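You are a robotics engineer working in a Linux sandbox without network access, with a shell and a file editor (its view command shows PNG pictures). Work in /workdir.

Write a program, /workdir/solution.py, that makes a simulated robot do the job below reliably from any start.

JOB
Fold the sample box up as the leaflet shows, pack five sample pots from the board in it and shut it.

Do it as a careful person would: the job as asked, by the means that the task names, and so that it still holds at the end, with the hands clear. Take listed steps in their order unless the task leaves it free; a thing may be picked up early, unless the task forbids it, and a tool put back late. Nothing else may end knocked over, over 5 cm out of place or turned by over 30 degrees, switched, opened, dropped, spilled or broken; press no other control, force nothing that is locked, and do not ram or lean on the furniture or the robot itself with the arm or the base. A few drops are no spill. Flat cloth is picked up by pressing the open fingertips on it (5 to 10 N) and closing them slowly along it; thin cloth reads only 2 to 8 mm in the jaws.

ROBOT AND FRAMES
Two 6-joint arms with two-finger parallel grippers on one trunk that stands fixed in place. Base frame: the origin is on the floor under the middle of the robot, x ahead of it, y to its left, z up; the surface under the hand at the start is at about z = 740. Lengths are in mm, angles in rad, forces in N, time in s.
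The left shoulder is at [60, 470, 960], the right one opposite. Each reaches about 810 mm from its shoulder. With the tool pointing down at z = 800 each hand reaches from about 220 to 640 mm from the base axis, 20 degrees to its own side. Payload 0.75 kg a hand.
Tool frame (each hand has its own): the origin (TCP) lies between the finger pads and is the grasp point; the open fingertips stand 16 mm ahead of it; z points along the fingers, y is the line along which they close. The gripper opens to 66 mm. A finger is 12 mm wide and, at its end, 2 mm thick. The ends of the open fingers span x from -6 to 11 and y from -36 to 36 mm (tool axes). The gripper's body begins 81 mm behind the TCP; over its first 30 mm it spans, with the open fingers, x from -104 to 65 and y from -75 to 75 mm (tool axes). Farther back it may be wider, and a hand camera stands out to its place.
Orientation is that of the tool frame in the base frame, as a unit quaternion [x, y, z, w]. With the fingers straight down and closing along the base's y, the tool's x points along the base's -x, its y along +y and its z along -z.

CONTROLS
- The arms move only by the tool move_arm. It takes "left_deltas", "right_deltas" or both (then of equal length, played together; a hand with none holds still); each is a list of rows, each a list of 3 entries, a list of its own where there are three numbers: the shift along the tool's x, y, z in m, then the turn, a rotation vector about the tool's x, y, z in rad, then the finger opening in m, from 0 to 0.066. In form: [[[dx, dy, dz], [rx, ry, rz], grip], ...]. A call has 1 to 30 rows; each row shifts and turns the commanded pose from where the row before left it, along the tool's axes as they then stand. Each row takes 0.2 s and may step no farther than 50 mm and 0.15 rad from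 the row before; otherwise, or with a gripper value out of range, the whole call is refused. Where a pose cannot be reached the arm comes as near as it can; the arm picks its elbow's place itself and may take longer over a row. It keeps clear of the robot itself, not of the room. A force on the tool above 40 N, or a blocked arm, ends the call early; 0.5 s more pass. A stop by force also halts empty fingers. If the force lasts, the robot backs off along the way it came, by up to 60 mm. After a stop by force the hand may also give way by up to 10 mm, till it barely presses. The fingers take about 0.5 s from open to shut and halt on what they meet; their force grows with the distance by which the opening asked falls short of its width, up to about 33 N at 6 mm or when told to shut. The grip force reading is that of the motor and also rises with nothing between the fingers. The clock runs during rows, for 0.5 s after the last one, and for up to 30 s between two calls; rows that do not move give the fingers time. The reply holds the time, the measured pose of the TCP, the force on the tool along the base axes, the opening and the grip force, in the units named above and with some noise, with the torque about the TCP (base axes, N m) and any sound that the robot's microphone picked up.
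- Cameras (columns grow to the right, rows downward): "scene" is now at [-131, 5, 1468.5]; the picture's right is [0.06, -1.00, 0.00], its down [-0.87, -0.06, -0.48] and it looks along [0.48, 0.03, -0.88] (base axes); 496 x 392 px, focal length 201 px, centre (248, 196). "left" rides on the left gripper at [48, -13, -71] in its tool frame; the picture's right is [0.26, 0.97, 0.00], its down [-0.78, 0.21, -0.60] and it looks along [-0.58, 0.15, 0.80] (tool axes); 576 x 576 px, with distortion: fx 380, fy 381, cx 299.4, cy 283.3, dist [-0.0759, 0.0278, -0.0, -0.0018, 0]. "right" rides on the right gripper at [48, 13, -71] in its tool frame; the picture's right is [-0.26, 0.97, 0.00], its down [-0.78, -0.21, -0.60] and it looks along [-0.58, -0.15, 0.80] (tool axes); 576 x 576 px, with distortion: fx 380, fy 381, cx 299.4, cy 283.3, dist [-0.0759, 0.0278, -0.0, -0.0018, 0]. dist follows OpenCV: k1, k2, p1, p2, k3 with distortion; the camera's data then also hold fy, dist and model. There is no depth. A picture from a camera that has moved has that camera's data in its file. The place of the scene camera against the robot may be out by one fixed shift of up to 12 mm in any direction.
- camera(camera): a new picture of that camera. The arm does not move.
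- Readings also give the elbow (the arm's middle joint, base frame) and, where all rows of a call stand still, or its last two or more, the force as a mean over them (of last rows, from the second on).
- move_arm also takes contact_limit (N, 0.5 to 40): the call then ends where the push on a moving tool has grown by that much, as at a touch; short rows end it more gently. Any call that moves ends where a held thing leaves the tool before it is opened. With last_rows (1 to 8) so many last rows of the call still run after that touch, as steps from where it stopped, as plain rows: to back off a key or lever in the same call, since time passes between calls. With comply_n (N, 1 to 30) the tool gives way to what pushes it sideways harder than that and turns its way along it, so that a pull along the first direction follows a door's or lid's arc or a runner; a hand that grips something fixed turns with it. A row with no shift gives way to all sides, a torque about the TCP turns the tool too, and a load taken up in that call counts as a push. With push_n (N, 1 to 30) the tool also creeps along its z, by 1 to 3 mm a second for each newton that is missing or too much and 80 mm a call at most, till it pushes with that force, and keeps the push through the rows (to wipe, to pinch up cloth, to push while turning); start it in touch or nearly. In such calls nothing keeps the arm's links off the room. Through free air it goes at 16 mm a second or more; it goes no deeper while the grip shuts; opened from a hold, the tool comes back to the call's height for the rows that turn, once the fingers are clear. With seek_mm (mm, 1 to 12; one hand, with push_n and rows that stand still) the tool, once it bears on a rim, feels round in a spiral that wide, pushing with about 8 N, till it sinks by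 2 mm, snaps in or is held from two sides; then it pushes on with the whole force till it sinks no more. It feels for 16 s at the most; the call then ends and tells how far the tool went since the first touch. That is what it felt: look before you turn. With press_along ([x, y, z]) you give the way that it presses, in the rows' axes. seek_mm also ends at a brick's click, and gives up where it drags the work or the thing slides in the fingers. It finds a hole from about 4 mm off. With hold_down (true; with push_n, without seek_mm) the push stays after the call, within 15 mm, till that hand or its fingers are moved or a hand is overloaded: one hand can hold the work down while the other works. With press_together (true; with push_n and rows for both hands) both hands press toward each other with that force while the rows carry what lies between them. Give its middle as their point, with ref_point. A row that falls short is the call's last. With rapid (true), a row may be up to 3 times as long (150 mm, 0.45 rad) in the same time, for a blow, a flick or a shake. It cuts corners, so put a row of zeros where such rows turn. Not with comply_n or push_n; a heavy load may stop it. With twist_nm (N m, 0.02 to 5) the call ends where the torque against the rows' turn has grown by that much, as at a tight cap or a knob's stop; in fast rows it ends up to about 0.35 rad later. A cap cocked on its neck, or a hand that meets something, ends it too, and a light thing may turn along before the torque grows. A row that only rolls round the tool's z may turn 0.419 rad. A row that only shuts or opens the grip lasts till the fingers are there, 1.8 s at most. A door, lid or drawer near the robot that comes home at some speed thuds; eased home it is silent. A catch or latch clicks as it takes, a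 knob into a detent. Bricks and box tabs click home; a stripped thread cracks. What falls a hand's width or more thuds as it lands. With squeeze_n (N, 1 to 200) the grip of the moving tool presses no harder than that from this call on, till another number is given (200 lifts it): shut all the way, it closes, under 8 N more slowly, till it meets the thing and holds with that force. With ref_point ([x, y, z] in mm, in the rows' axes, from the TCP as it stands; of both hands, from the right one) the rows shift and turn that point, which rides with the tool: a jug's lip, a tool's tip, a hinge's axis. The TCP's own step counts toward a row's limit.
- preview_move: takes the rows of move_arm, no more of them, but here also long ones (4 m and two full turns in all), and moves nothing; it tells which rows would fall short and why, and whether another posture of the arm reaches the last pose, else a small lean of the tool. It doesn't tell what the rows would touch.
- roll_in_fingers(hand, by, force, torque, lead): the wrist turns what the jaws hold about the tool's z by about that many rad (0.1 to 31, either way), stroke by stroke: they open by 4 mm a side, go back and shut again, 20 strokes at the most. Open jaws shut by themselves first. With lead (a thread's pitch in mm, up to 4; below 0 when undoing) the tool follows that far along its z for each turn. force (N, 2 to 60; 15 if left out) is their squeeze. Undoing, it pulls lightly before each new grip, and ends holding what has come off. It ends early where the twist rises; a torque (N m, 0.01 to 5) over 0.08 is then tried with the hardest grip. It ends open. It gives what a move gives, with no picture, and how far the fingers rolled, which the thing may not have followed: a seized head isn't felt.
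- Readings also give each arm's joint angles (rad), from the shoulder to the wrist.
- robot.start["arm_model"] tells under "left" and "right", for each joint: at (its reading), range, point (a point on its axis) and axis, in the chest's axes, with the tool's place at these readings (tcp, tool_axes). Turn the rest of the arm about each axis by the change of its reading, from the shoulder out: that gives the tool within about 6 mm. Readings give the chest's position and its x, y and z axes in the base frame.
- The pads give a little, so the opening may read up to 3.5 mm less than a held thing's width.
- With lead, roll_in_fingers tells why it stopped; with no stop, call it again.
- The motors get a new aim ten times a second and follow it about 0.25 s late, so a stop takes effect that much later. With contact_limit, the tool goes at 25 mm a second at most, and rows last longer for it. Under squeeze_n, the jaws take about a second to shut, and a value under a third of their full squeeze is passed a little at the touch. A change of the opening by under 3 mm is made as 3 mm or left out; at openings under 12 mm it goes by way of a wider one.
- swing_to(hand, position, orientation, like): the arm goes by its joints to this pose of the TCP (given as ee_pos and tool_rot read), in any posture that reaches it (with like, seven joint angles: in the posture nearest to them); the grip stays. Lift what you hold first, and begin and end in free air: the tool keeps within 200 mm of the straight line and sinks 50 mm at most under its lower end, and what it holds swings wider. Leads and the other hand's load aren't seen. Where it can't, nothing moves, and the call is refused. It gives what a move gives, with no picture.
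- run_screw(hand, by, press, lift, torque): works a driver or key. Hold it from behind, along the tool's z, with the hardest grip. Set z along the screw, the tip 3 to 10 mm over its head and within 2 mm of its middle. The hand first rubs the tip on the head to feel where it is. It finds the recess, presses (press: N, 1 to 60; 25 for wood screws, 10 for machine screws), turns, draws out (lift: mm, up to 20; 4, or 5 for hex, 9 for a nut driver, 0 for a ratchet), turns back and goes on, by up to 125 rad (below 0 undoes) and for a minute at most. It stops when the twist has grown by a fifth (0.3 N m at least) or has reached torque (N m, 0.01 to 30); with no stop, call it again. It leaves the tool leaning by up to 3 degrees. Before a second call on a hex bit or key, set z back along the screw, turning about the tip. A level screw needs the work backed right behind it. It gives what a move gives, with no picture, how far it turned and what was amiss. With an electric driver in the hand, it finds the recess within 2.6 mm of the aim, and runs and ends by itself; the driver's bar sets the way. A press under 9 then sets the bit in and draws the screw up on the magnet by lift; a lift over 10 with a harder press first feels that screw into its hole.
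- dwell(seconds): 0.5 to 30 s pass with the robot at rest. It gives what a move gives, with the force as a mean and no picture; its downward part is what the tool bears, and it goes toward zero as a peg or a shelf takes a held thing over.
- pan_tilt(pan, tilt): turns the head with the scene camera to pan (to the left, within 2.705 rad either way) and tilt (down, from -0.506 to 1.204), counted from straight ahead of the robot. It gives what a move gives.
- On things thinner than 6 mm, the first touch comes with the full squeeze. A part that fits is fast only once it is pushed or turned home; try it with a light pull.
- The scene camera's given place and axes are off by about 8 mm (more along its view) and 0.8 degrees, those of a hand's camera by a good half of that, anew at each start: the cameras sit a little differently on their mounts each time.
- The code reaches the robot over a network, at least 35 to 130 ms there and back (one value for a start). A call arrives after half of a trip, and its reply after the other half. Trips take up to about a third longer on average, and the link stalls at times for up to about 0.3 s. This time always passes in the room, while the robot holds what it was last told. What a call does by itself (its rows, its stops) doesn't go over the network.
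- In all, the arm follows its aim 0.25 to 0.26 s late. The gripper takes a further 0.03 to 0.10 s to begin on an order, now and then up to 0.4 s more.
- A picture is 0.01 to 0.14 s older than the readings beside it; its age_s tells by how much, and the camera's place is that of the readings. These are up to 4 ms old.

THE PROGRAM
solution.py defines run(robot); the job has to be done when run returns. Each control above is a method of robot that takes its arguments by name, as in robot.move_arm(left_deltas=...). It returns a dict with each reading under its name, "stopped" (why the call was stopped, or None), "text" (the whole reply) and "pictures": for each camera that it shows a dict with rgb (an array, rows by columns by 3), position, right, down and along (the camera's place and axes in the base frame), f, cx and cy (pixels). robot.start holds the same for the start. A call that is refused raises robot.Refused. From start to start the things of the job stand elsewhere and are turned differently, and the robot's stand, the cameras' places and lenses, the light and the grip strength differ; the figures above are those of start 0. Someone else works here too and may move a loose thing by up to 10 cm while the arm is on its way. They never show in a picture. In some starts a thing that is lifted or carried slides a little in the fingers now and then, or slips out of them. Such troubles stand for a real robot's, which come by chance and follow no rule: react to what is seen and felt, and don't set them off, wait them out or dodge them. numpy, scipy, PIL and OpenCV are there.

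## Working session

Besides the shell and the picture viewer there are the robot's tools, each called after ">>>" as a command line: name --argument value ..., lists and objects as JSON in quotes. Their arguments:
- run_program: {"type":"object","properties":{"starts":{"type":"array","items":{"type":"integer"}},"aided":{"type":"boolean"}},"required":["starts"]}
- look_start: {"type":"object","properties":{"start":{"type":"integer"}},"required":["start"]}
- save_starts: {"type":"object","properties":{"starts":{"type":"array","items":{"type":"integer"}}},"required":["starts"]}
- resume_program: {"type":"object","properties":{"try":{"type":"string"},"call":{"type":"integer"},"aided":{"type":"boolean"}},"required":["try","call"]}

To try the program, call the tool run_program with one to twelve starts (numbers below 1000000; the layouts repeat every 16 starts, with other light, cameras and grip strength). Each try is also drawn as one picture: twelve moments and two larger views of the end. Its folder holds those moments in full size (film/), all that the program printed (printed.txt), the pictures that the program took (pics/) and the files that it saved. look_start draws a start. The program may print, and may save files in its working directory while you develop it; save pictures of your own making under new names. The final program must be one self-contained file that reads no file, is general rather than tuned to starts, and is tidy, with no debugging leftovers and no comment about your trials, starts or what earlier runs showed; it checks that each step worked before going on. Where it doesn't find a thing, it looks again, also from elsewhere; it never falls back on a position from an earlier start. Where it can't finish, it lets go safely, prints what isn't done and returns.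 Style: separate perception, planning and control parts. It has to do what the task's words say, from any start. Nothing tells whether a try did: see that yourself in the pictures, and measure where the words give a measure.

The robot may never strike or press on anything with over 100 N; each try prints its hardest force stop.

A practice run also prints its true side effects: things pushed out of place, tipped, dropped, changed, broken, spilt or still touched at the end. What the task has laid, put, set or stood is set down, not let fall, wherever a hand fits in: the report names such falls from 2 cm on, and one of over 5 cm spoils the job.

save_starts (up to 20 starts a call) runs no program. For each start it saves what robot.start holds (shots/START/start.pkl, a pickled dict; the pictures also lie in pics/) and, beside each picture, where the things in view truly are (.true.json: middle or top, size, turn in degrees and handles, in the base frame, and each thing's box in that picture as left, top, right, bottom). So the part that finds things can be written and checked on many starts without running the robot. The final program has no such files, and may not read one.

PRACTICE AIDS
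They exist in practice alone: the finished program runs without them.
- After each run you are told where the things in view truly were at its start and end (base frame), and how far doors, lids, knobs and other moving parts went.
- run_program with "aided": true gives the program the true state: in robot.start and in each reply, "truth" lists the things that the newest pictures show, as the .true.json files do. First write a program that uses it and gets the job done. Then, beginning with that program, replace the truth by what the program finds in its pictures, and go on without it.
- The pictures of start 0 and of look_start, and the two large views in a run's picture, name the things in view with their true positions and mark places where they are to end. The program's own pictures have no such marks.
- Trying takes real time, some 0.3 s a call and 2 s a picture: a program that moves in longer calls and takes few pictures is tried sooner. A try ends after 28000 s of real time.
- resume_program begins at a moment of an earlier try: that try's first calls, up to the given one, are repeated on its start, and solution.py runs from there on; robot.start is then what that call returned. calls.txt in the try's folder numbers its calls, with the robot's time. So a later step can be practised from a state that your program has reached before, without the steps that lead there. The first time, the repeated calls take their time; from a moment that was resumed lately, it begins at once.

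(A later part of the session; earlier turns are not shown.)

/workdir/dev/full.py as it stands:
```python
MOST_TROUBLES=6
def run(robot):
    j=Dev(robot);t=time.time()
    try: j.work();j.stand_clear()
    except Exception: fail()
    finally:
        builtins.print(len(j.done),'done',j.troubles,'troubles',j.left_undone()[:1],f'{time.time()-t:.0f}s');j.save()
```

>>> run_program --starts '[0,1,4,6,9,12]' --aided true

```text
start 0: the program ran to its end; ended at 186 s after 81 calls; force stops 0; side effects: none; picture: runs/089_start0/film.png
truly, at the start (base frame, mm): sample box middle [409.0, 206.0, 741.0], turned -19.0 degrees; sample pot middle [424.0, -297.0, 761.0], turned -157.0 degrees; sample box inside top [409.0, 208.0, 743.0], turned -19.0 degrees; sample pot middle [445.0, -215.0, 761.0], turned 169.0 degrees; sample pot middle [357.0, -236.0, 761.0], turned -174.0 degrees; sample pot middle [467.0, -133.0, 761.0], turned 135.0 degrees; sample pot middle [378.0, -154.0, 761.0], turned 152.0 degrees; board middle [406.0, -205.0, 744.0], turned 165.0 degrees; sample box inner wall middle [360.0, 60.0, 741.0], turned to -0.0 degrees (shut 90.0, open 0.0); sample box left front ear middle [258.0, 151.0, 741.0], turned to -0.0 degrees (shut 90.0, open 0.0); sample box wall top middle [369.0, 86.0, 741.0], turned to -0.0 degrees (shut 90.0, open 0.0); sample box front wall middle [377.0, 112.0, 741.0], turned to -0.0 degrees (shut 90.0, open 0.0); sample box left side middle [289.0, 246.0, 741.0], turned to 0.0 degrees (shut 90.0, open 0.0); sample box right front ear middle [497.0, 71.0, 741.0], turned to -0.0 degrees (shut 90.0, open 0.0); sample box right side middle [529.0, 166.0, 741.0], turned to 0.0 degrees (shut 90.0, open 0.0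); sample box left back ear middle [321.0, 339.0, 741.0], turned to 0.0 degrees (shut 90.0, open 0.0)
truly, at the end (base frame, mm): sample box middle [409.0, 206.0, 741.0], turned -19.0 degrees; sample pot middle [424.0, -297.0, 761.0], turned -157.0 degrees; sample box inside top [409.0, 208.0, 743.0], turned -19.0 degrees; sample pot middle [445.0, -215.0, 761.0], turned 169.0 degrees; sample pot middle [357.0, -236.0, 761.0], turned -174.0 degrees; sample pot middle [467.0, -133.0, 761.0], turned 135.0 degrees; sample pot middle [378.0, -154.0, 761.0], turned 152.0 degrees; sample box back wall middle [440.0, 300.0, 741.0], turned to -0.0 degrees (shut 90.0, open 0.0); sample box front wall middle [377.0, 112.0, 741.0], turned to -0.0 degrees (shut 90.0, open 0.0); sample box right side middle [529.0, 166.0, 741.0], turned to 0.0 degrees (shut 90.0, open 0.0); sample box left side middle [289.0, 246.0, 741.0], turned to 0.0 degrees (shut 90.0, open 0.0); sample box right back ear middle [560.0, 259.0, 741.0], turned to 0.0 degrees (shut 90.0, open 0.0); sample box left back ear middle [321.0, 339.0, 741.0], turned to 0.0 degrees (shut 90.0, open 0.0); sample box wall top middle [369.0, 86.0, 741.0], turned to -0.0 degrees (shut 90.0, open 0.0); sample box lid middle [470.0, 388.0, 741.0], turned to 0.0 degrees (shut 90.0, open 0.0); sample box right front ear middle [497.0, 71.0, 741.0], turned to -0.0 degrees (shut 90.0, open 0.0)
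truly, parts that move: sample box inner wall turns from 90 (shut) to 0 (open) degrees: -0 at the start, -0 to -0 on the way, -0 at the end; sample box left front ear turns from 90 (shut) to 0 (open) degrees: -0 at the start, -0 to -0 on the way, -0 at the end; sample box wall top turns from 90 (shut) to 0 (open) degrees: -0 at the start, -0 to -0 on the way, -0 at the end; sample box front wall turns from 90 (shut) to 0 (open) degrees: -0 at the start, -0 to -0 on the way, -0 at the end; sample box left side turns from 90 (shut) to 0 (open) degrees: 0 at the start, 0 to 0 on the way, 0 at the end; sample box right front ear turns from 90 (shut) to 0 (open) degrees: -0 at the start, -0 to -0 on the way, -0 at the end; sample box right side turns from 90 (shut) to 0 (open) degrees: 0 at the start, 0 to 0 on the way, 0 at the end; sample box left back ear turns from 90 (shut) to 0 (open) degrees: 0 at the start, 0 to 0 on the way, 0 at the end
Traceback (most recent call last): | File "solution.py", line 2332, in slide | File "solution.py", line 2158, in begin | File "solution.py", line 2148, in confirm | <run_path>.Astray: the box is not where it was
0 done 7 troubles ['left side'] 166s

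start 1: the program ran to its end; ended at 1536 s after 606 calls; force stops 0; side effects: none; picture: runs/089_start1/film.png
truly, at the start (base frame, mm): sample box middle [315.0, 136.0, 741.0], turned -98.0 degrees; sample pot middle [314.0, -292.0, 761.0], turned -177.0 degrees; sample box inside top [316.0, 135.0, 743.0], turned -98.0 degrees; sample pot middle [412.0, -152.0, 761.0], turned 115.0 degrees; sample pot middle [322.0, -141.0, 761.0], turned 132.0 degrees; sample pot middle [363.0, -222.0, 761.0], turned 149.0 degrees; sample pot middle [273.0, -211.0, 761.0], turned 166.0 degrees; sample box right side middle [297.0, 11.0, 741.0], turned to 0.0 degrees (shut 90.0, open 0.0); sample box right back ear middle [395.0, -3.0, 741.0], turned to 0.0 degrees (shut 90.0, open 0.0); sample box back wall middle [413.0, 122.0, 741.0], turned to -0.0 degrees (shut 90.0, open 0.0); sample box right lid wing middle [492.0, -6.0, 741.0], turned to 0.0 degrees (shut 90.0, open 0.0); sample box lid middle [505.0, 109.0, 741.0], turned to 0.0 degrees (shut 90.0, open 0.0); sample box front wall middle [217.0, 149.0, 741.0], turned to -0.0 degrees (shut 90.0, open 0.0); board middle [330.0, -199.0, 744.0], turned 145.0 degrees; sample box left side middle [332.0, 260.0, 741.0], turned to 0.0 degrees (shut 90.0, open 0.0); sample box left back ear middle [429.0, 247.0, 741.0], turned to 0.0 degrees (shut 90.0, open 0.0)
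truly, at the end (base frame, mm): sample box middle [340.0, 142.0, 741.0], turned -26.0 degrees; sample box inside top [341.0, 144.0, 743.0], turned -26.0 degrees; board middle [330.0, -199.0, 744.0], turned 145.0 degrees
truly, parts that move: sample box right side turns from 90 (shut) to 0 (open) degrees: 0 at the start, 0 to 144.8 on the way, 89.5 at the end; sample box right back ear turns from 90 (shut) to 0 (open) degrees: 0 at the start, -19.5 to 148 on the way, 89.6 at the end; sample box back wall turns from 90 (shut) to 0 (open) degrees: -0 at the start, -0.5 to 90.5 on the way, 90 at the end; sample box right lid wing turns from 90 (shut) to 0 (open) degrees: 0 at the start, -0.1 to 170.2 on the way, 100.1 at the end; sample box lid turns from 90 (shut) to 0 (open) degrees: 0 at the start, 0 to 91 on the way, 91 at the end; sample box front wall turns from 90 (shut) to 0 (open) degrees: -0 at the start, -0.7 to 90.6 on the way, 89.5 at the end; sample box left side turns from 90 (shut) to 0 (open) degrees: 0 at the start, 0 to 147.7 on the way, 89.3 at the end; sample box left back ear turns from 90 (shut) to 0 (open) degrees: 0 at the start, -27.5 to 142.5 on the way, 89.6 at the end
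16 done 0 troubles [] 1579s

start 4: the program ran to its end; ended at 190 s after 83 calls; force stops 0; side effects: none; picture: runs/089_start4/film.png
truly, at the start (base frame, mm): sample box middle [350.0, 170.0, 741.0], turned -4.0 degrees; sample pot middle [398.0, -191.0, 761.0], turned 113.0 degrees; sample box inside top [350.0, 171.0, 743.0], turned -4.0 degrees; sample pot middle [347.0, -258.0, 761.0], turned 147.0 degrees; sample pot middle [295.0, -326.0, 761.0], turned -179.0 degrees; sample pot middle [257.0, -244.0, 761.0], turned 164.0 degrees; sample pot middle [309.0, -176.0, 761.0], turned 130.0 degrees; sample box inner wall middle [339.0, 16.0, 741.0], turned to -0.0 degrees (shut 90.0, open 0.0); sample box wall top middle [341.0, 43.0, 741.0], turned to -0.0 degrees (shut 90.0, open 0.0); sample box front wall middle [343.0, 71.0, 741.0], turned to -0.0 degrees (shut 90.0, open 0.0); sample box right front ear middle [468.0, 61.0, 741.0], turned to -0.0 degrees (shut 90.0, open 0.0); sample box left front ear middle [217.0, 80.0, 741.0], turned to -0.0 degrees (shut 90.0, open 0.0); sample box right side middle [476.0, 160.0, 741.0], turned to 0.0 degrees (shut 90.0, open 0.0); board middle [315.0, -234.0, 744.0], turned 143.0 degrees; sample box left side middle [224.0, 179.0, 741.0], turned to 0.0 degrees (shut 90.0, open 0.0); sample box back wall middle [358.0, 268.0, 741.0], turned to -0.0 degrees (shut 90.0, open 0.0)
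truly, at the end (base frame, mm): sample box middle [350.0, 170.0, 741.0], turned -4.0 degrees; sample pot middle [398.0, -191.0, 761.0], turned 113.0 degrees; sample box inside top [350.0, 171.0, 743.0], turned -4.0 degrees; sample pot middle [347.0, -258.0, 761.0], turned 147.0 degrees; sample pot middle [295.0, -326.0, 761.0], turned -179.0 degrees; sample pot middle [257.0, -244.0, 761.0], turned 164.0 degrees; sample pot middle [309.0, -176.0, 761.0], turned 130.0 degrees; sample box back wall middle [358.0, 268.0, 741.0], turned to -0.0 degrees (shut 90.0, open 0.0); sample box front wall middle [343.0, 71.0, 741.0], turned to -0.0 degrees (shut 90.0, open 0.0); sample box left side middle [224.0, 179.0, 741.0], turned to 0.0 degrees (shut 90.0, open 0.0); sample box right side middle [476.0, 160.0, 741.0], turned to 0.0 degrees (shut 90.0, open 0.0); sample box left back ear middle [232.0, 277.0, 741.0], turned to 0.0 degrees (shut 90.0, open 0.0); sample box wall top middle [341.0, 43.0, 741.0], turned to -0.0 degrees (shut 90.0, open 0.0); sample box lid middle [365.0, 361.0, 741.0], turned to 0.0 degrees (shut 90.0, open 0.0); sample box left front ear middle [217.0, 80.0, 741.0], turned to -0.0 degrees (shut 90.0, open 0.0); sample box right front ear middle [468.0, 61.0, 741.0], turned to -0.0 degrees (shut 90.0, open 0.0)
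truly, parts that move: sample box inner wall turns from 90 (shut) to 0 (open) degrees: -0 at the start, -0 to -0 on the way, -0 at the end; sample box wall top turns from 90 (shut) to 0 (open) degrees: -0 at the start, -0 to -0 on the way, -0 at the end; sample box front wall turns from 90 (shut) to 0 (open) degrees: -0 at the start, -0 to -0 on the way, -0 at the end; sample box right front ear turns from 90 (shut) to 0 (open) degrees: -0 at the start, -0 to -0 on the way, -0 at the end; sample box left front ear turns from 90 (shut) to 0 (open) degrees: -0 at the start, -0 to -0 on the way, -0 at the end; sample box right side turns from 90 (shut) to 0 (open) degrees: 0 at the start, 0 to 0 on the way, 0 at the end; sample box left side turns from 90 (shut) to 0 (open) degrees: 0 at the start, 0 to 0 on the way, 0 at the end; sample box back wall turns from 90 (shut) to 0 (open) degrees: -0 at the start, -0 to -0 on the way, -0 at the end
Traceback (most recent call last): | File "solution.py", line 2332, in slide | File "solution.py", line 2158, in begin | File "solution.py", line 2148, in confirm | <run_path>.Astray: the box is not where it was
0 done 7 troubles ['left side'] 171s

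start 6: the program ran to its end; ended at 1289 s after 498 calls; force stops 3, the hardest at 40 N; side effects: none; picture: runs/089_start6/film.png
truly, at the start (base frame, mm): sample box middle [370.0, 232.0, 741.0], turned -65.0 degrees; sample pot middle [491.0, -49.0, 761.0], turned -165.0 degrees; sample box inside top [371.0, 233.0, 743.0], turned -65.0 degrees; sample pot middle [404.0, -22.0, 761.0], turned 178.0 degrees; sample pot middle [506.0, -132.0, 761.0], turned -131.0 degrees; sample pot middle [420.0, -105.0, 761.0], turned -148.0 degrees; sample pot middle [475.0, 35.0, 761.0], turned 161.0 degrees; sample box right front ear middle [333.0, 76.0, 741.0], turned to -0.0 degrees (shut 90.0, open 0.0); sample box front wall middle [280.0, 190.0, 741.0], turned to -0.0 degrees (shut 90.0, open 0.0); sample box wall top middle [255.0, 178.0, 741.0], turned to -0.0 degrees (shut 90.0, open 0.0); sample box inner wall middle [230.0, 167.0, 741.0], turned to -0.0 degrees (shut 90.0, open 0.0); sample box right side middle [424.0, 118.0, 741.0], turned to 0.0 degrees (shut 90.0, open 0.0); sample box left front ear middle [225.0, 304.0, 741.0], turned to -0.0 degrees (shut 90.0, open 0.0); sample box right back ear middle [512.0, 161.0, 741.0], turned to 0.0 degrees (shut 90.0, open 0.0); sample box back wall middle [459.0, 275.0, 741.0], turned to -0.0 degrees (shut 90.0, open 0.0); sample box left side middle [316.0, 346.0, 741.0], turned to 0.0 degrees (shut 90.0, open 0.0)
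truly, at the end (base frame, mm): sample box middle [388.0, 352.0, 743.0], turned 128.0 degrees; sample pot middle [491.0, -49.0, 761.0], turned -165.0 degrees; sample box inside top [386.0, 351.0, 745.0], turned 128.0 degrees; sample pot middle [404.0, -22.0, 761.0], turned 178.0 degrees; sample pot middle [506.0, -132.0, 761.0], turned -131.0 degrees; sample pot middle [420.0, -105.0, 761.0], turned -148.0 degrees; sample pot middle [475.0, 35.0, 761.0], turned 161.0 degrees; sample box inner wall middle [452.0, 403.0, 792.0], turned to 82.5 degrees (shut 90.0, open 0.0); sample box wall top middle [470.0, 418.0, 783.0], turned to 32.1 degrees (shut 90.0, open 0.0); sample box front wall middle [458.0, 408.0, 761.0], turned to 52.1 degrees (shut 90.0, open 0.0); sample box right front ear middle [400.0, 457.0, 768.0], turned to 83.4 degrees (shut 90.0, open 0.0); sample box left front ear middle [491.0, 340.0, 767.0], turned to 85.6 degrees (shut 90.0, open 0.0); sample box right side middle [324.0, 434.0, 768.0], turned to 84.9 degrees (shut 90.0, open 0.0); sample box left side middle [452.0, 272.0, 768.0], turned to 87.7 degrees (shut 90.0, open 0.0); sample box right back ear middle [283.0, 367.0, 772.0], turned to 83.0 degrees (shut 90.0, open 0.0); sample box left back ear middle [376.0, 247.0, 770.0], turned to 81.7 degrees (shut 90.0, open 0.0)
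truly, parts that move: sample box right front ear turns from 90 (shut) to 0 (open) degrees: -0 at the start, -14.3 to 134.8 on the way, 83.4 at the end; sample box front wall turns from 90 (shut) to 0 (open) degrees: -0 at the start, -2.5 to 90.7 on the way, 52.1 at the end; sample box wall top turns from 90 (shut) to 0 (open) degrees: -0 at the start, -0 to 59.9 on the way, 32.1 at the end; sample box inner wall turns from 90 (shut) to 0 (open) degrees: -0 at the start, -1.3 to 140.8 on the way, 82.5 at the end; sample box right side turns from 90 (shut) to 0 (open) degrees: 0 at the start, 0 to 142.9 on the way, 84.9 at the end; sample box left front ear turns from 90 (shut) to 0 (open) degrees: -0 at the start, -28 to 140.9 on the way, 85.6 at the end; sample box right back ear turns from 90 (shut) to 0 (open) degrees: 0 at the start, -14.5 to 142.4 on the way, 83 at the end; sample box back wall turns from 90 (shut) to 0 (open) degrees: -0 at the start, -4 to 1.8 on the way, -4 at the end
Traceback (most recent call last): | File "solution.py", line 2484, in recover | File "solution.py", line 2437, in fold | File "solution.py", line 2299, in fold_front | <run_path>.Trouble: the tabs have not clicked
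9 done 7 troubles ['front wall'] 1384s

start 9: the program ran to its end; ended at 865 s after 332 calls; force stops 0; side effects: none; picture: runs/089_start9/film.png
truly, at the start (base frame, mm): sample box middle [344.0, 172.0, 741.0], turned -68.0 degrees; sample pot middle [455.0, -207.0, 761.0], turned -122.0 degrees; sample box inside top [346.0, 172.0, 743.0], turned -68.0 degrees; sample pot middle [426.0, -127.0, 761.0], turned -156.0 degrees; sample pot middle [397.0, -47.0, 761.0], turned 170.0 degrees; sample pot middle [336.0, -115.0, 761.0], turned -173.0 degrees; sample pot middle [365.0, -194.0, 761.0], turned -139.0 degrees; sample box right side middle [391.0, 55.0, 741.0], turned to 0.0 degrees (shut 90.0, open 0.0); sample box front wall middle [253.0, 135.0, 741.0], turned to -0.0 degrees (shut 90.0, open 0.0); sample box right front ear middle [298.0, 18.0, 741.0], turned to -0.0 degrees (shut 90.0, open 0.0); sample box wall top middle [227.0, 125.0, 741.0], turned to -0.0 degrees (shut 90.0, open 0.0); sample box inner wall middle [201.0, 115.0, 741.0], turned to -0.0 degrees (shut 90.0, open 0.0); sample box back wall middle [436.0, 208.0, 741.0], turned to -0.0 degrees (shut 90.0, open 0.0); sample box right back ear middle [482.0, 91.0, 741.0], turned to 0.0 degrees (shut 90.0, open 0.0); sample box left side middle [298.0, 289.0, 741.0], turned to 0.0 degrees (shut 90.0, open 0.0); sample box left front ear middle [205.0, 252.0, 741.0], turned to -0.0 degrees (shut 90.0, open 0.0)
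truly, at the end (base frame, mm): sample box middle [434.0, 269.0, 742.0], turned 106.0 degrees; sample pot middle [455.0, -207.0, 761.0], turned -122.0 degrees; sample box inside top [432.0, 268.0, 743.0], turned 106.0 degrees; sample pot middle [426.0, -127.0, 761.0], turned -156.0 degrees; sample pot middle [397.0, -47.0, 761.0], turned 170.0 degrees; sample pot middle [336.0, -115.0, 761.0], turned -173.0 degrees; sample pot middle [365.0, -194.0, 761.0], turned -139.0 degrees; sample box inner wall middle [566.0, 308.0, 765.0], turned to 64.1 degrees (shut 90.0, open 0.0); sample box wall top middle [555.0, 305.0, 742.0], turned to 5.2 degrees (shut 90.0, open 0.0); sample box front wall middle [528.0, 297.0, 742.0], turned to 0.0 degrees (shut 90.0, open 0.0); sample box left front ear middle [526.0, 219.0, 768.0], turned to 83.0 degrees (shut 90.0, open 0.0); sample box right front ear middle [484.0, 362.0, 769.0], turned to 82.3 degrees (shut 90.0, open 0.0); sample box left side middle [463.0, 170.0, 766.0], turned to 85.7 degrees (shut 90.0, open 0.0); sample box right side middle [404.0, 369.0, 766.0], turned to 83.4 degrees (shut 90.0, open 0.0); sample box left back ear middle [384.0, 175.0, 768.0], turned to 81.8 degrees (shut 90.0, open 0.0); sample box right back ear middle [341.0, 322.0, 769.0], turned to 83.6 degrees (shut 90.0, open 0.0)
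truly, parts that move: sample box right side turns from 90 (shut) to 0 (open) degrees: 0 at the start, 0 to 144 on the way, 83.4 at the end; sample box front wall turns from 90 (shut) to 0 (open) degrees: -0 at the start, -2.2 to 0.5 on the way, 0 at the end; sample box right front ear turns from 90 (shut) to 0 (open) degrees: -0 at the start, -17.2 to 141.4 on the way, 82.3 at the end; sample box wall top turns from 90 (shut) to 0 (open) degrees: -0 at the start, -1.6 to 19.2 on the way, 5.2 at the end; sample box inner wall turns from 90 (shut) to 0 (open) degrees: -0 at the start, -0.1 to 109.8 on the way, 64.1 at the end; sample box back wall turns from 90 (shut) to 0 (open) degrees: -0 at the start, -0.8 to 0.1 on the way, -0 at the end; sample box right back ear turns from 90 (shut) to 0 (open) degrees: 0 at the start, -17.5 to 143.1 on the way, 83.6 at the end; sample box left side turns from 90 (shut) to 0 (open) degrees: 0 at the start, 0 to 144.1 on the way, 85.7 at the end
Traceback (most recent call last): | File "solution.py", line 2236, in fold_hem | File "solution.py", line 2158, in begin | File "solution.py", line 2148, in confirm | <run_path>.Astray: the box is not where it was
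6 done 7 troubles ['wall top'] 890s

start 12: the program ran to its end; ended at 1013 s after 378 calls; force stops 0; side effects: none; picture: runs/089_start12/film.png
truly, at the start (base frame, mm): sample box middle [336.0, 204.0, 741.0], turned -102.0 degrees; sample pot middle [415.0, -126.0, 761.0], turned 168.0 degrees; sample box inside top [337.0, 203.0, 743.0], turned -102.0 degrees; sample pot middle [552.0, -64.0, 761.0], turned 117.0 degrees; sample pot middle [462.0, -55.0, 761.0], turned 134.0 degrees; sample pot middle [458.0, -205.0, 761.0], turned -175.0 degrees; sample pot middle [505.0, -134.0, 761.0], turned 151.0 degrees; sample box right side middle [310.0, 80.0, 741.0], turned to 0.0 degrees (shut 90.0, open 0.0); sample box right back ear middle [407.0, 61.0, 741.0], turned to 0.0 degrees (shut 90.0, open 0.0); sample box back wall middle [432.0, 184.0, 741.0], turned to -0.0 degrees (shut 90.0, open 0.0); sample box right front ear middle [213.0, 100.0, 741.0], turned to -0.0 degrees (shut 90.0, open 0.0); sample box front wall middle [239.0, 223.0, 741.0], turned to -0.0 degrees (shut 90.0, open 0.0); sample box wall top middle [211.0, 229.0, 741.0], turned to -0.0 degrees (shut 90.0, open 0.0); sample box inner wall middle [185.0, 234.0, 741.0], turned to -0.0 degrees (shut 90.0, open 0.0); board middle [472.0, -112.0, 744.0], turned 147.0 degrees; sample box right lid wing middle [504.0, 51.0, 741.0], turned to 0.0 degrees (shut 90.0, open 0.0)
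truly, at the end (base frame, mm): sample box middle [433.0, 304.0, 742.0], turned 164.0 degrees; sample pot middle [416.0, -126.0, 761.0], turned 167.0 degrees; sample box inside top [432.0, 303.0, 743.0], turned 164.0 degrees; sample pot middle [554.0, -65.0, 761.0], turned 116.0 degrees; sample pot middle [463.0, -56.0, 761.0], turned 133.0 degrees; sample box inner wall middle [460.0, 399.0, 802.0], turned to 63.3 degrees (shut 90.0, open 0.0); sample box wall top middle [464.0, 410.0, 779.0], turned to 15.2 degrees (shut 90.0, open 0.0); sample box front wall middle [458.0, 392.0, 759.0], turned to 44.9 degrees (shut 90.0, open 0.0); sample box right front ear middle [382.0, 397.0, 769.0], turned to 81.6 degrees (shut 90.0, open 0.0); sample box right lid wing middle [266.0, 149.0, 742.0], turned to 0.5 degrees (shut 90.0, open 0.0); sample box left front ear middle [526.0, 355.0, 769.0], turned to 81.4 degrees (shut 90.0, open 0.0); sample box lid flap middle [353.0, 34.0, 742.0], turned to 1.3 degrees (shut 90.0, open 0.0); sample box lid middle [378.0, 120.0, 742.0], turned to -0.1 degrees (shut 90.0, open 0.0); sample box right side middle [333.0, 333.0, 766.0], turned to 84.8 degrees (shut 90.0, open 0.0); sample box right back ear middle [339.0, 257.0, 768.0], turned to 88.6 degrees (shut 90.0, open 0.0); sample box left side middle [532.0, 275.0, 766.0], turned to 84.5 degrees (shut 90.0, open 0.0)
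truly, parts that move: sample box right side turns from 90 (shut) to 0 (open) degrees: 0 at the start, 0 to 146.6 on the way, 84.8 at the end; sample box right back ear turns from 90 (shut) to 0 (open) degrees: 0 at the start, -25.8 to 151.4 on the way, 88.6 at the end; sample box back wall turns from 90 (shut) to 0 (open) degrees: -0 at the start, -0.6 to 0.3 on the way, 0.1 at the end; sample box right front ear turns from 90 (shut) to 0 (open) degrees: -0 at the start, -25.6 to 135.8 on the way, 81.6 at the end; sample box front wall turns from 90 (shut) to 0 (open) degrees: -0 at the start, -3.6 to 86 on the way, 44.9 at the end; sample box wall top turns from 90 (shut) to 0 (open) degrees: -0 at the start, -0 to 33.4 on the way, 15.2 at the end; sample box inner wall turns from 90 (shut) to 0 (open) degrees: -0 at the start, -1.3 to 120.9 on the way, 63.3 at the end; sample box right lid wing turns from 90 (shut) to 0 (open) degrees: 0 at the start, 0 to 0.5 on the way, 0.5 at the end
Traceback (most recent call last): | File "solution.py", line 2279, in fold_front | File "solution.py", line 2158, in begin | File "solution.py", line 2148, in confirm | <run_path>.Astray: the box is not where it was
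9 done 7 troubles ['front wall'] 1053s
```

```bash
cd /workdir; for s in 0 4; do echo "## $s"; grep -v "File\|\^\^\|Trace" runs/089_start$s/out.txt | cut -c1-110 | sed -n 4,14p; done; for s in 6 9 12; do echo "#### $s"; grep -v "File\|\^\^\|Trace" runs/089_start$s/out.txt | sed -n '/before wall top/,$p' | cut -c1-120 | head -42; done
```

```text
## 0
== survey call 36 t 92 409,206,-19 
   station [290.3 247.8 -18.1] | 409,206,-19 
   fit 39 l 0 0.39 [ 0.2 -0.1  1. ] 
   fit 39 l 40 0.39 [0.2 0.  1.1] 
   TROUBLE the box is not where it was | 409,206,-19 
   fit 43 l 54 0.96 [0.9 0.1 0.9] 
   found | 409,206,-19 
   station [289.9 248.1 -18.1] | 409,206,-19 
   fit 46 l 0 0.21 [ 0.5 -0.3  1. ] 
   fit 46 l 40 0.21 [  7.3 -18.7  -5.2] 
   TROUBLE the box is not where it was | 409,206,-19 
## 4
== survey call 38 t 101 350,170,-4 
   station [297.6 231.3  -4.2] | 350,170,-4 
   fit 41 l 0 0.00 [ 7.6  1.3 -0.2] 
   fit 41 l 40 0.06 [  4.7 -20.7  -0.2] 
   TROUBLE the box is not where it was | 350,170,-4 
   fit 45 l 54 0.95 [ 6.6  2.  -0.1] 
   found | 350,170,-4 
   station [302.6 238.   -4.1] | 350,170,-4 
   fit 48 l 0 0.00 [ 6.6  2.  -0.1] 
   fit 48 l 40 0.02 [ -2.9 -16.4  -5. ] 
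   TROUBLE the box is not where it was | 350,170,-4 
#### 6
== before wall top call 225 t 597 441,282,103 RS:85
   fit 228 l 0 0.84 [ 4.4 -3.4 -0.6] 
   seat 0.0 | 441,282,103 
   rock -2.3 -9.9 | 438,282,103 WT:2
   rock -8.2 -7.5 | 436,282,103 WT:17 IW:23
   rock -4.4 -8.0 | 435,281,102 WT:12 IW:38
   rock -8.3 -7.8 | 433,281,102 WT:8 IW:51
   rock -8.6 -9.5 | 434,282,102 IW:59
   STOP 255 move_arm stopped in row 11 (left hand): the held thing left the tool; the commanded pose is now the
   the fingers do 3.8 | 435,281,103 WT:11 IW:74
   first hem 2.1 | 435,281,103 WT:18 IW:103
   hem 1.8 | 434,281,103 WT:24
   hem 1.8 | 437,281,103 WT:19 IW:111
   TROUBLE the wall top has not come along | 435,281,103 WT:7 IW:64
   fit 274 l 54 0.82 [ 1.5 -4.1 -0.2] WT:-7 IW:-64
   fit 278 l 54 0.84 [ 3.3 -5.3 -0.9] WT:-7 IW:-64
   fit 281 l 54 0.83 [ 2.5 -4.  -0.2] WT:-7 IW:-64
   found 69.0 | 435,281,103 
== wall top call 281 t 742 435,281,103 
  plan left side upright left 20 0.0
== before left side upright call 281 t 742 435,281,103 
   fit 284 l 0 0.80 [ 2.1 -5.  -0.5] WT:+66 IW:-64
   the wall is no 1.8 | 435,283,103 LS:80
   fit 289 l 54 0.77 [ 1.9 -4.1 -0.1] WT:+62 IW:-64
== left side upright call 289 t 758 437,283,103 LS:88
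  plan right side upright left 20 0.0
== before right side upright call 289 t 758 437,283,103 
   fit 292 l 0 0.74 [ 3.2 -4.7  0.2] WT:+65 IW:-64
   the wall is no 1.8 | 437,285,103 RS:80
   fit 297 l 54 0.77 [ 1.  -4.  -0.4] WT:+62 IW:-64
== right side upright call 297 t 774 443,281,104 RS:85
  plan front wall left 20 0.0
== before front wall call 297 t 774 443,281,104 
   fit 302 l 0 0.57 [ 3.  -4.8 -0.3] WT:+60 IW:-64 LFE:+7
   fit 302 l 40 0.57 [ 8.4 -2.3 -0.6] WT:+65 IW:-64
   seat -0.0 | 444,283,104 WT:10
   rock 3.5 0.4 | 444,283,104 FW:40 WT:16 IW:75
   rock 3.5 0.3 | 443,283,104 RFE:83 FW:60 WT:14 IW:64 LS:85 LFE:85
   stood | 442,284,104 RFE:88 FW:83 WT:11 LFE:88
   rolled | 439,287,106 FW:77 IW:113 LS:90
   squeezed 36.8 | 444,282,104 WT:7 IW:116
   sheared 36.8 | 444,282,104 RFE:90 FW:82 IW:120 LFE:90
#### 9
== before wall top call 225 t 613 417,286,94 
   fit 228 l 0 0.77 [-0.9  0.4  0.7] LS:+7
   seat 0.4 | 417,286,94 
   rock -1.7 -11.7 | 416,286,94 
   rock -8.4 -7.5 | 414,286,94 WT:13 IW:28
   rock -3.2 -4.4 | 414,285,94 WT:8 IW:47
   rock -7.9 -7.5 | 411,285,94 WT:4 IW:54
   the fingers do 39.0 | 400,284,96 WT:-0 IW:30
   TROUBLE the fingers do not close in on the wall top | 400,284,96 
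   fit 254 l 54 0.76 [-3.9  2.3  0.1] IW:-28
   fit 258 l 54 0.84 [-3.5  0.8  0.2] IW:-28
   fit 261 l 54 0.87 [-2.1  2.   0.3] IW:-28
   found 24.0 | 400,283,96 IW:28
  plan wall top left 9 5.875
== before wall top' call 261 t 701 400,283,96 
   fit 264 l 0 0.79 [-2.1 -0.4  0.2] WT:+24 IW:-28 LS:+7
   seat 0.4 | 400,283,96 
   rock -0.0 -8.9 | 401,283,96 WT:8 IW:68
   the fingers do 8.0 | 400,283,96 WT:10 IW:75
   first hem 1.9 | 399,283,96 WT:14 IW:109
   hem 1.9 | 397,283,96 WT:19
   hem 1.9 | 396,283,96 
   TROUBLE the wall top has not come along | 389,282,96 WT:5 IW:64
   fit 291 l 54 0.79 [-3.8  2.6  0.7] WT:+19 IW:-64
   fit 295 l 54 0.82 [-2.6  0.4  0.3] WT:+19 IW:-64
   fit 298 l 54 0.84 [-2.1  2.4  0.8] WT:+19 IW:-64
   found 15.0 | 389,282,96 
   station [431.9 269.4 106.8] | 389,282,96 
   fit 301 l 0 0.57 [-3.4  2.8  0.5] WT:+15 IW:-64
   fit 301 l 40 0.48 [-6.1 -4.2  3.5] WT:+10 IW:-64
   the wall is no 2.2 | 389,284,96 LS:78
   fit 308 l 54 0.79 [-4.5  2.   0.6] WT:+12 IW:-64
  plan wall top left 12 0.0
== before wall top'' call 308 t 815 434,269,106 LS:86
   fit 311 l 0 0.18 [-4.5 -1.   0.4] WT:+10 IW:-64
   fit 311 l 40 0.32 [-29.8  -5.2  -1.6] WT:+9 IW:-64
   TROUBLE the box is not where it was | 434,269,106 
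   fit 315 l 54 0.75 [-2.9  1.6  1.1] WT:+10 IW:-64 LFE:+7
   found | 434,269,106 
  plan wall top left 10 0.0
== before wall top''' call 315 t 829 434,269,106 
   fit 318 l 0 0.17 [-4.6 -1.5  0.8] WT:+10 IW:-64
#### 12
== before wall top call 208 t 565 444,336,163 
   fit 211 l 0 0.81 [-7.1  4.5  0.5] LFE:+7 LBE:+6
   seat -0.5 | 444,336,163 
   rock -2.8 -6.8 | 444,336,163 WT:26 IW:15
   rock -2.2 -1.8 | 443,335,163 WT:28 IW:21
   rock -2.5 -2.3 | 443,335,163 IW:31
   rock -2.4 -3.3 | 443,335,163 WT:24 IW:41
   rock -3.5 -5.3 | 444,335,164 WT:21 IW:53
   rock -5.3 -8.2 | 444,336,164 WT:17 IW:63
   rock -9.6 -12.0 | 444,336,164 IW:69
   the fingers do 5.5 | 444,336,164 IW:67
   first hem 2.0 | 444,336,164 WT:25 IW:98
   hem 1.8 | 443,334,164 WT:33 IW:96
   hem 1.8 | 443,333,164 IW:97
   TROUBLE the wall top has not come along | 442,332,164 WT:12 IW:56
   fit 265 l 54 0.85 [-8.5  4.8  0.3] WT:-12 IW:-56 LFE:+12
   fit 269 l 54 0.80 [-6.   4.1  0.6] WT:-12 IW:-56
   fit 272 l 54 0.83 [-8.1  3.8 -0.1] WT:-12 IW:-56 LFE:+14
   found 63.0 | 442,332,164 
== wall top call 272 t 725 442,332,164 
  plan left side upright left 20 0.0
== before left side upright call 272 t 725 442,332,164 
   fit 275 l 0 0.76 [-7.1  3.7 -0.2] WT:+55 IW:-56 LBE:+7
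   the wall is no 2.0 | 440,332,164 
   fit 280 l 54 0.81 [-6.2  3.5  0.8] WT:+49 IW:-56
== left side upright call 280 t 745 437,333,164 LS:87
  plan right side upright left 13 6.666666666666667
== before right side upright call 280 t 745 437,333,164 
   fit 284 l 0 0.75 [-7.2  3.   0.4] WT:+51 IW:-56 LFE:+7 LBE:+7
   the wall is no 1.8 | 433,335,164 RS:79
   fit 289 l 54 0.77 [-7.4  5.1  0.3] WT:+51 IW:-56 LFE:+7
== right side upright call 289 t 768 437,331,164 RS:87
  plan front wall left 20 0.0
== before front wall call 289 t 768 437,331,164 
   fit 293 l 0 0.45 [-6.2  8.2 -0. ] WT:+57 IW:-56 LFE:+12 LBE:+7
   fit 293 l 40 0.38 [ 5.1 41.6  0.4] WT:+50 IW:-56 LFE:+7 LBE:+7
   seat -0.4 | 438,333,164 WT:15
   rock -0.1 0.0 | 438,333,164 FW:38 WT:26 IW:66
   rock 1.1 1.1 | 438,333,164 RFE:83 FW:57 WT:23 IW:56 LFE:82
   stood | 438,333,164 RS:81 RFE:89 FW:86 WT:16 LS:79 LFE:89
   STOP 312 move_arm stopped in row 24 (left hand): the held thing left the tool; the commanded pose is now the
   rolled | 438,334,164 RS:88 FW:83 WT:13 IW:74 LS:88
```

View /workdir/runs/089_start1/film.png

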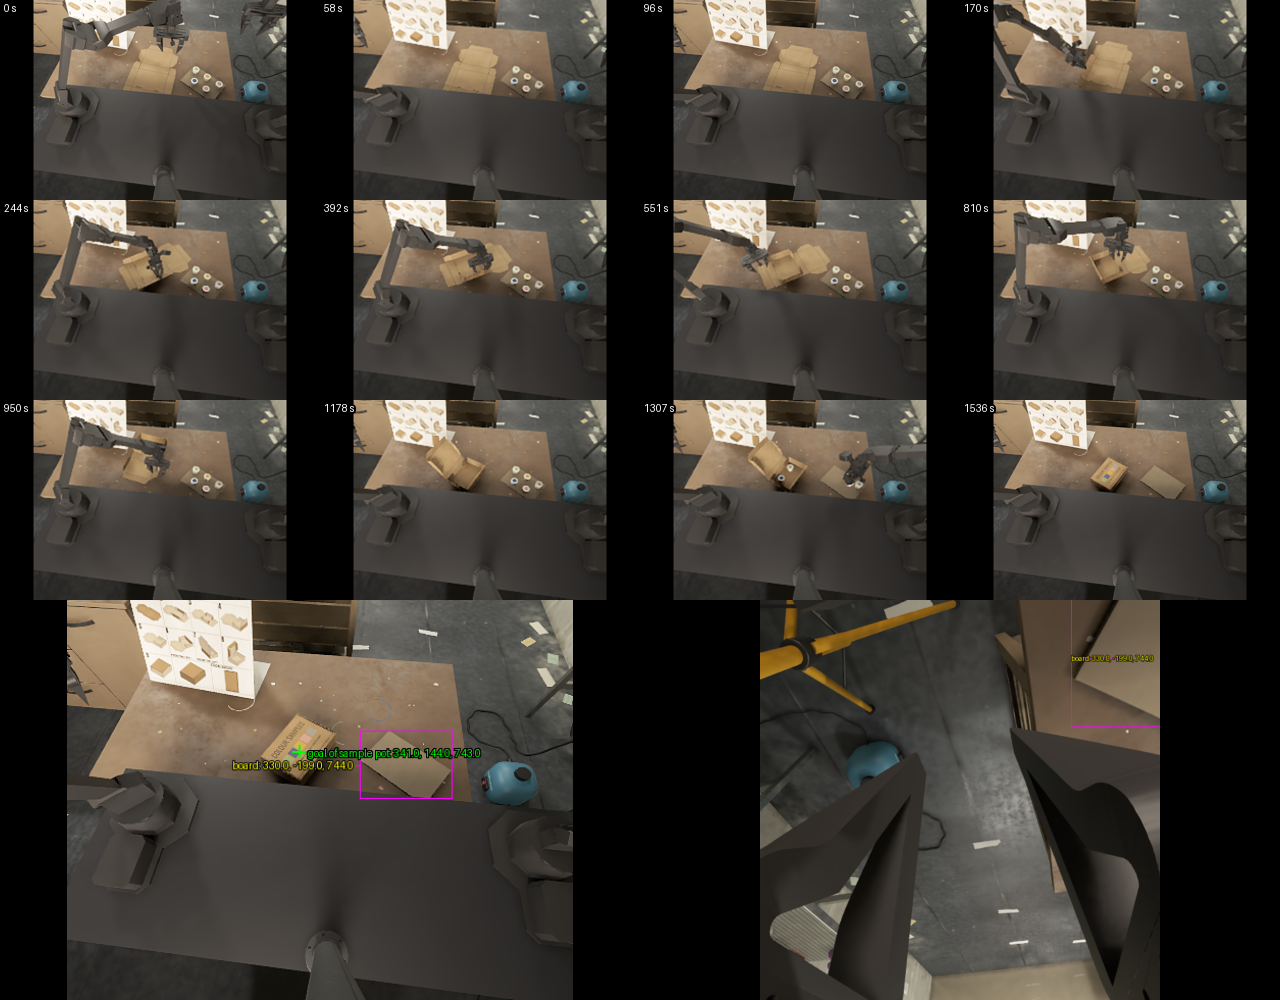

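```bash
cd /workdir; for s in 1 6 9 12; do echo "#### $s"; grep -A3 "seat" runs/089_start$s/out.txt | grep "seat\|rock" | awk '{if($1=="seat") printf "\nseat %s:",$2; else printf "  (%s %s %s %s %s)",$2,$3,$5,$6,$7}' | cut -c1-170; echo; done; grep -v "fit\|plan\|File" runs/089_start1/out.txt | sed -n '/before wall top/,/== wall top/p;/before front wall/,/== front wall/p;/== pots/,$p' | cut -c1-120
```

```text
#### 1

seat -0.1:  (-1.6 -6.3 350,187,-100 LS:40 )  (-4.2 -4.1 350,187,-100 LS:60 )
seat 0.5:  (-2.0 -6.1 409,165,-145 RS:40 )  (-4.9 -4.5 409,165,-144 RS:60 )
seat 0.3:  (-2.5 -6.6 405,176,-147 WT:22 IW:20)  (-2.9 -3.5 406,175,-147 WT:20 IW:37)  (-4.8 -6.6 406,176,-147 WT:16 IW:51)
seat 0.9:  (0.8 -1.8 406,174,-147 RFE:90 FW:40)  (-5.6 -9.6 406,174,-147 RFE:87 FW:72)
seat 0.1:  (-0.4 -4.5 600,180,78 RLW:39 )  (-2.6 -2.0 600,178,79 RLW:60 )
seat 0.0:  (0.7 -12.5 593,174,78 LLW:7 )  (-7.3 -6.4 594,174,78 LLW:47 )  (-2.6 -3.5 594,175,77 LLW:65 )
seat -0.3:  (3.3 -12.3 341,161,-26 LF:3 )  (-5.2 -3.8 343,159,-25 LF:40 )  (-0.5 -1.6 341,154,-25 LF:61 )

#### 6

seat 0.2:  (-0.2 -6.5 390,337,-67 LS:40 )  (-4.8 -4.2 391,336,-67 LS:60 )
seat -0.1:  (-0.5 -10.7 394,333,-67 RS:5 )  (-3.0 -6.5 393,336,-67 RS:45 )  (-4.1 -5.6 393,337,-68 RS:64 )
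seat 0.0:  (-2.3 -9.9 438,282,103 WT:2 )  (-8.2 -7.5 436,282,103 WT:17 IW:23)  (-4.4 -8.0 435,281,102 WT:12 IW:38)
seat -0.0:  (3.5 0.4 444,283,104 FW:40 WT:16)  (3.5 0.3 443,283,104 RFE:83 FW:60)
seat 0.2:
seat 0.3:
seat -0.1:
seat -0.7:

#### 9

seat 0.3:  (-0.6 -13.3 311,259,-72 RS:7 )  (-8.6 -7.2 310,260,-73 RS:43 )  (-5.4 -5.4 311,260,-73 RS:64 )
seat -0.1:  (-1.9 -11.3 423,299,103 LS:8 )  (-7.4 -6.5 423,299,103 LS:47 )  (-6.3 -5.7 423,298,103 LS:64 )
seat 0.4:  (-1.7 -11.7 416,286,94  )  (-8.4 -7.5 414,286,94 WT:13 IW:28)  (-3.2 -4.4 414,285,94 WT:8 IW:47)
seat 0.4:  (-0.0 -8.9 401,283,96 WT:8 IW:68)

#### 12

seat 0.0:  (-2.6 -6.5 336,204,-101 LS:40 )  (-4.4 -3.6 336,205,-101 LS:58 )
seat 1.1:  (-2.9 -6.1 449,361,169 RS:41 )  (-3.7 -3.8 448,361,170 RS:60 )
seat -0.5:  (-2.8 -6.8 444,336,163 WT:26 IW:15)  (-2.2 -1.8 443,335,163 WT:28 IW:21)  (-2.5 -2.3 443,335,163 IW:31 )
seat -0.4:  (-0.1 0.0 438,333,164 FW:38 WT:26)  (1.1 1.1 438,333,164 RFE:83 FW:57)

== before wall top call 207 t 546 405,176,-147 
   seat 0.3 | 405,176,-147 
   rock -2.5 -6.6 | 405,176,-147 WT:22 IW:20
   rock -2.9 -3.5 | 406,175,-147 WT:20 IW:37
   rock -4.8 -6.6 | 406,176,-147 WT:16 IW:51
   rock -6.6 -9.0 | 406,176,-147 IW:61
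   the fingers do 6.1 | 405,177,-147 WT:19 IW:72
   first hem 5.5 | 405,177,-147 WT:41 IW:85
   hem 4.6 | 404,179,-147 WT:69 IW:71
   hem 4.6 | 403,181,-147 WT:77 IW:62
   hem 4.2 | 404,180,-147 WT:87 IW:52
== wall top call 252 t 660 405,178,-147 WT:48 IW:46
== before front wall call 270 t 703 406,174,-147 
   seat 0.9 | 406,174,-147 
   rock 0.8 -1.8 | 406,174,-147 RFE:90 FW:40 WT:78 IW:41
   rock -5.6 -9.6 | 406,174,-147 RFE:87 FW:72 WT:54 IW:47
   stood | 406,174,-147 RS:83 RFE:90 FW:87 WT:49 LFE:89
   rolled | 406,174,-147 RFE:93 FW:91 WT:75 IW:71 LFE:93
   squeezed 8.4 | 406,175,-147 RFE:90 WT:70 IW:110 LFE:90
   sheared 8.9 | 406,175,-147 WT:75 IW:105
   SOUND 297 ['heard: click, click'] ['heard']
   sheared 9.1 | 406,175,-147 RS:89 WT:80 IW:101
   sheared 9.1 | 407,175,-147 
== front wall call 306 t 800 407,175,-147 WT:78
== pots call 583 t 1465 344,146,-26 
== before lid call 583 t 1465 344,146,-26 
   swept | 344,146,-26 RBE:90 BW:90 LID:53 LBE:90
   take [1.9 0.8 4. ] | 344,148,-26 BW:84 LID:69
   push [ -1.6 -12.    2.7] | 345,149,-26 BW:90 LF:108
   tuck [ 1.9  5.9 -1.5] | 344,148,-26 LID:79 LF:98
   slip [ 0.6  8.9 -1.6] | 340,142,-26 LID:81 LF:96
   press [0.6 0.6 3.4] | 340,142,-26 LID:90 LF:90
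== lid call 605 t 1531 340,142,-26 
```

```bash
cd /workdir; ls; wc -l src/*.py dev/h.py dev/full.py; cat mk.sh; cat o.sh
```

```text
cam.py
dev
ed.py
edgeres.py
errfit.py
errfit2.py
fing.py
fing2.py
flatfit.py
geo_truth.py
ident.py
ident2.py
ident3.py
ident4.py
kin0.py
lay.py
mk.sh
mm.py
mont.py
mosaic.py
o.sh
pics
rect.py
runs
servo.py
shape.py
shots
solution.py
src
start0
tmp
   484 src/a_base.py
   519 src/b_vision.py
   797 src/c_plan.py
   179 src/d_control.py
   552 src/e_job.py
   106 dev/h.py
     7 dev/full.py
  2644 total
#!/bin/bash
cd /workdir; cat src/a_base.py src/b_vision.py src/c_plan.py src/d_control.py src/e_job.py dev/h.py "$@" > solution.py; python -c "exec(open('solution.py').read())"
#!/bin/bash
cd /workdir; n=$(ls runs | tail -1 | cut -c1-3); for d in runs/${n}_*; do echo "## $d"; sed -n '/^resume/,$p;' $d/out.txt | grep . -q && sed -n '/^resume/,$p' $d/out.txt | cut -c1-${W:-170} || cut -c1-${W:-170} $d/out.txt; done | grep -v "${X:-^$}"
```

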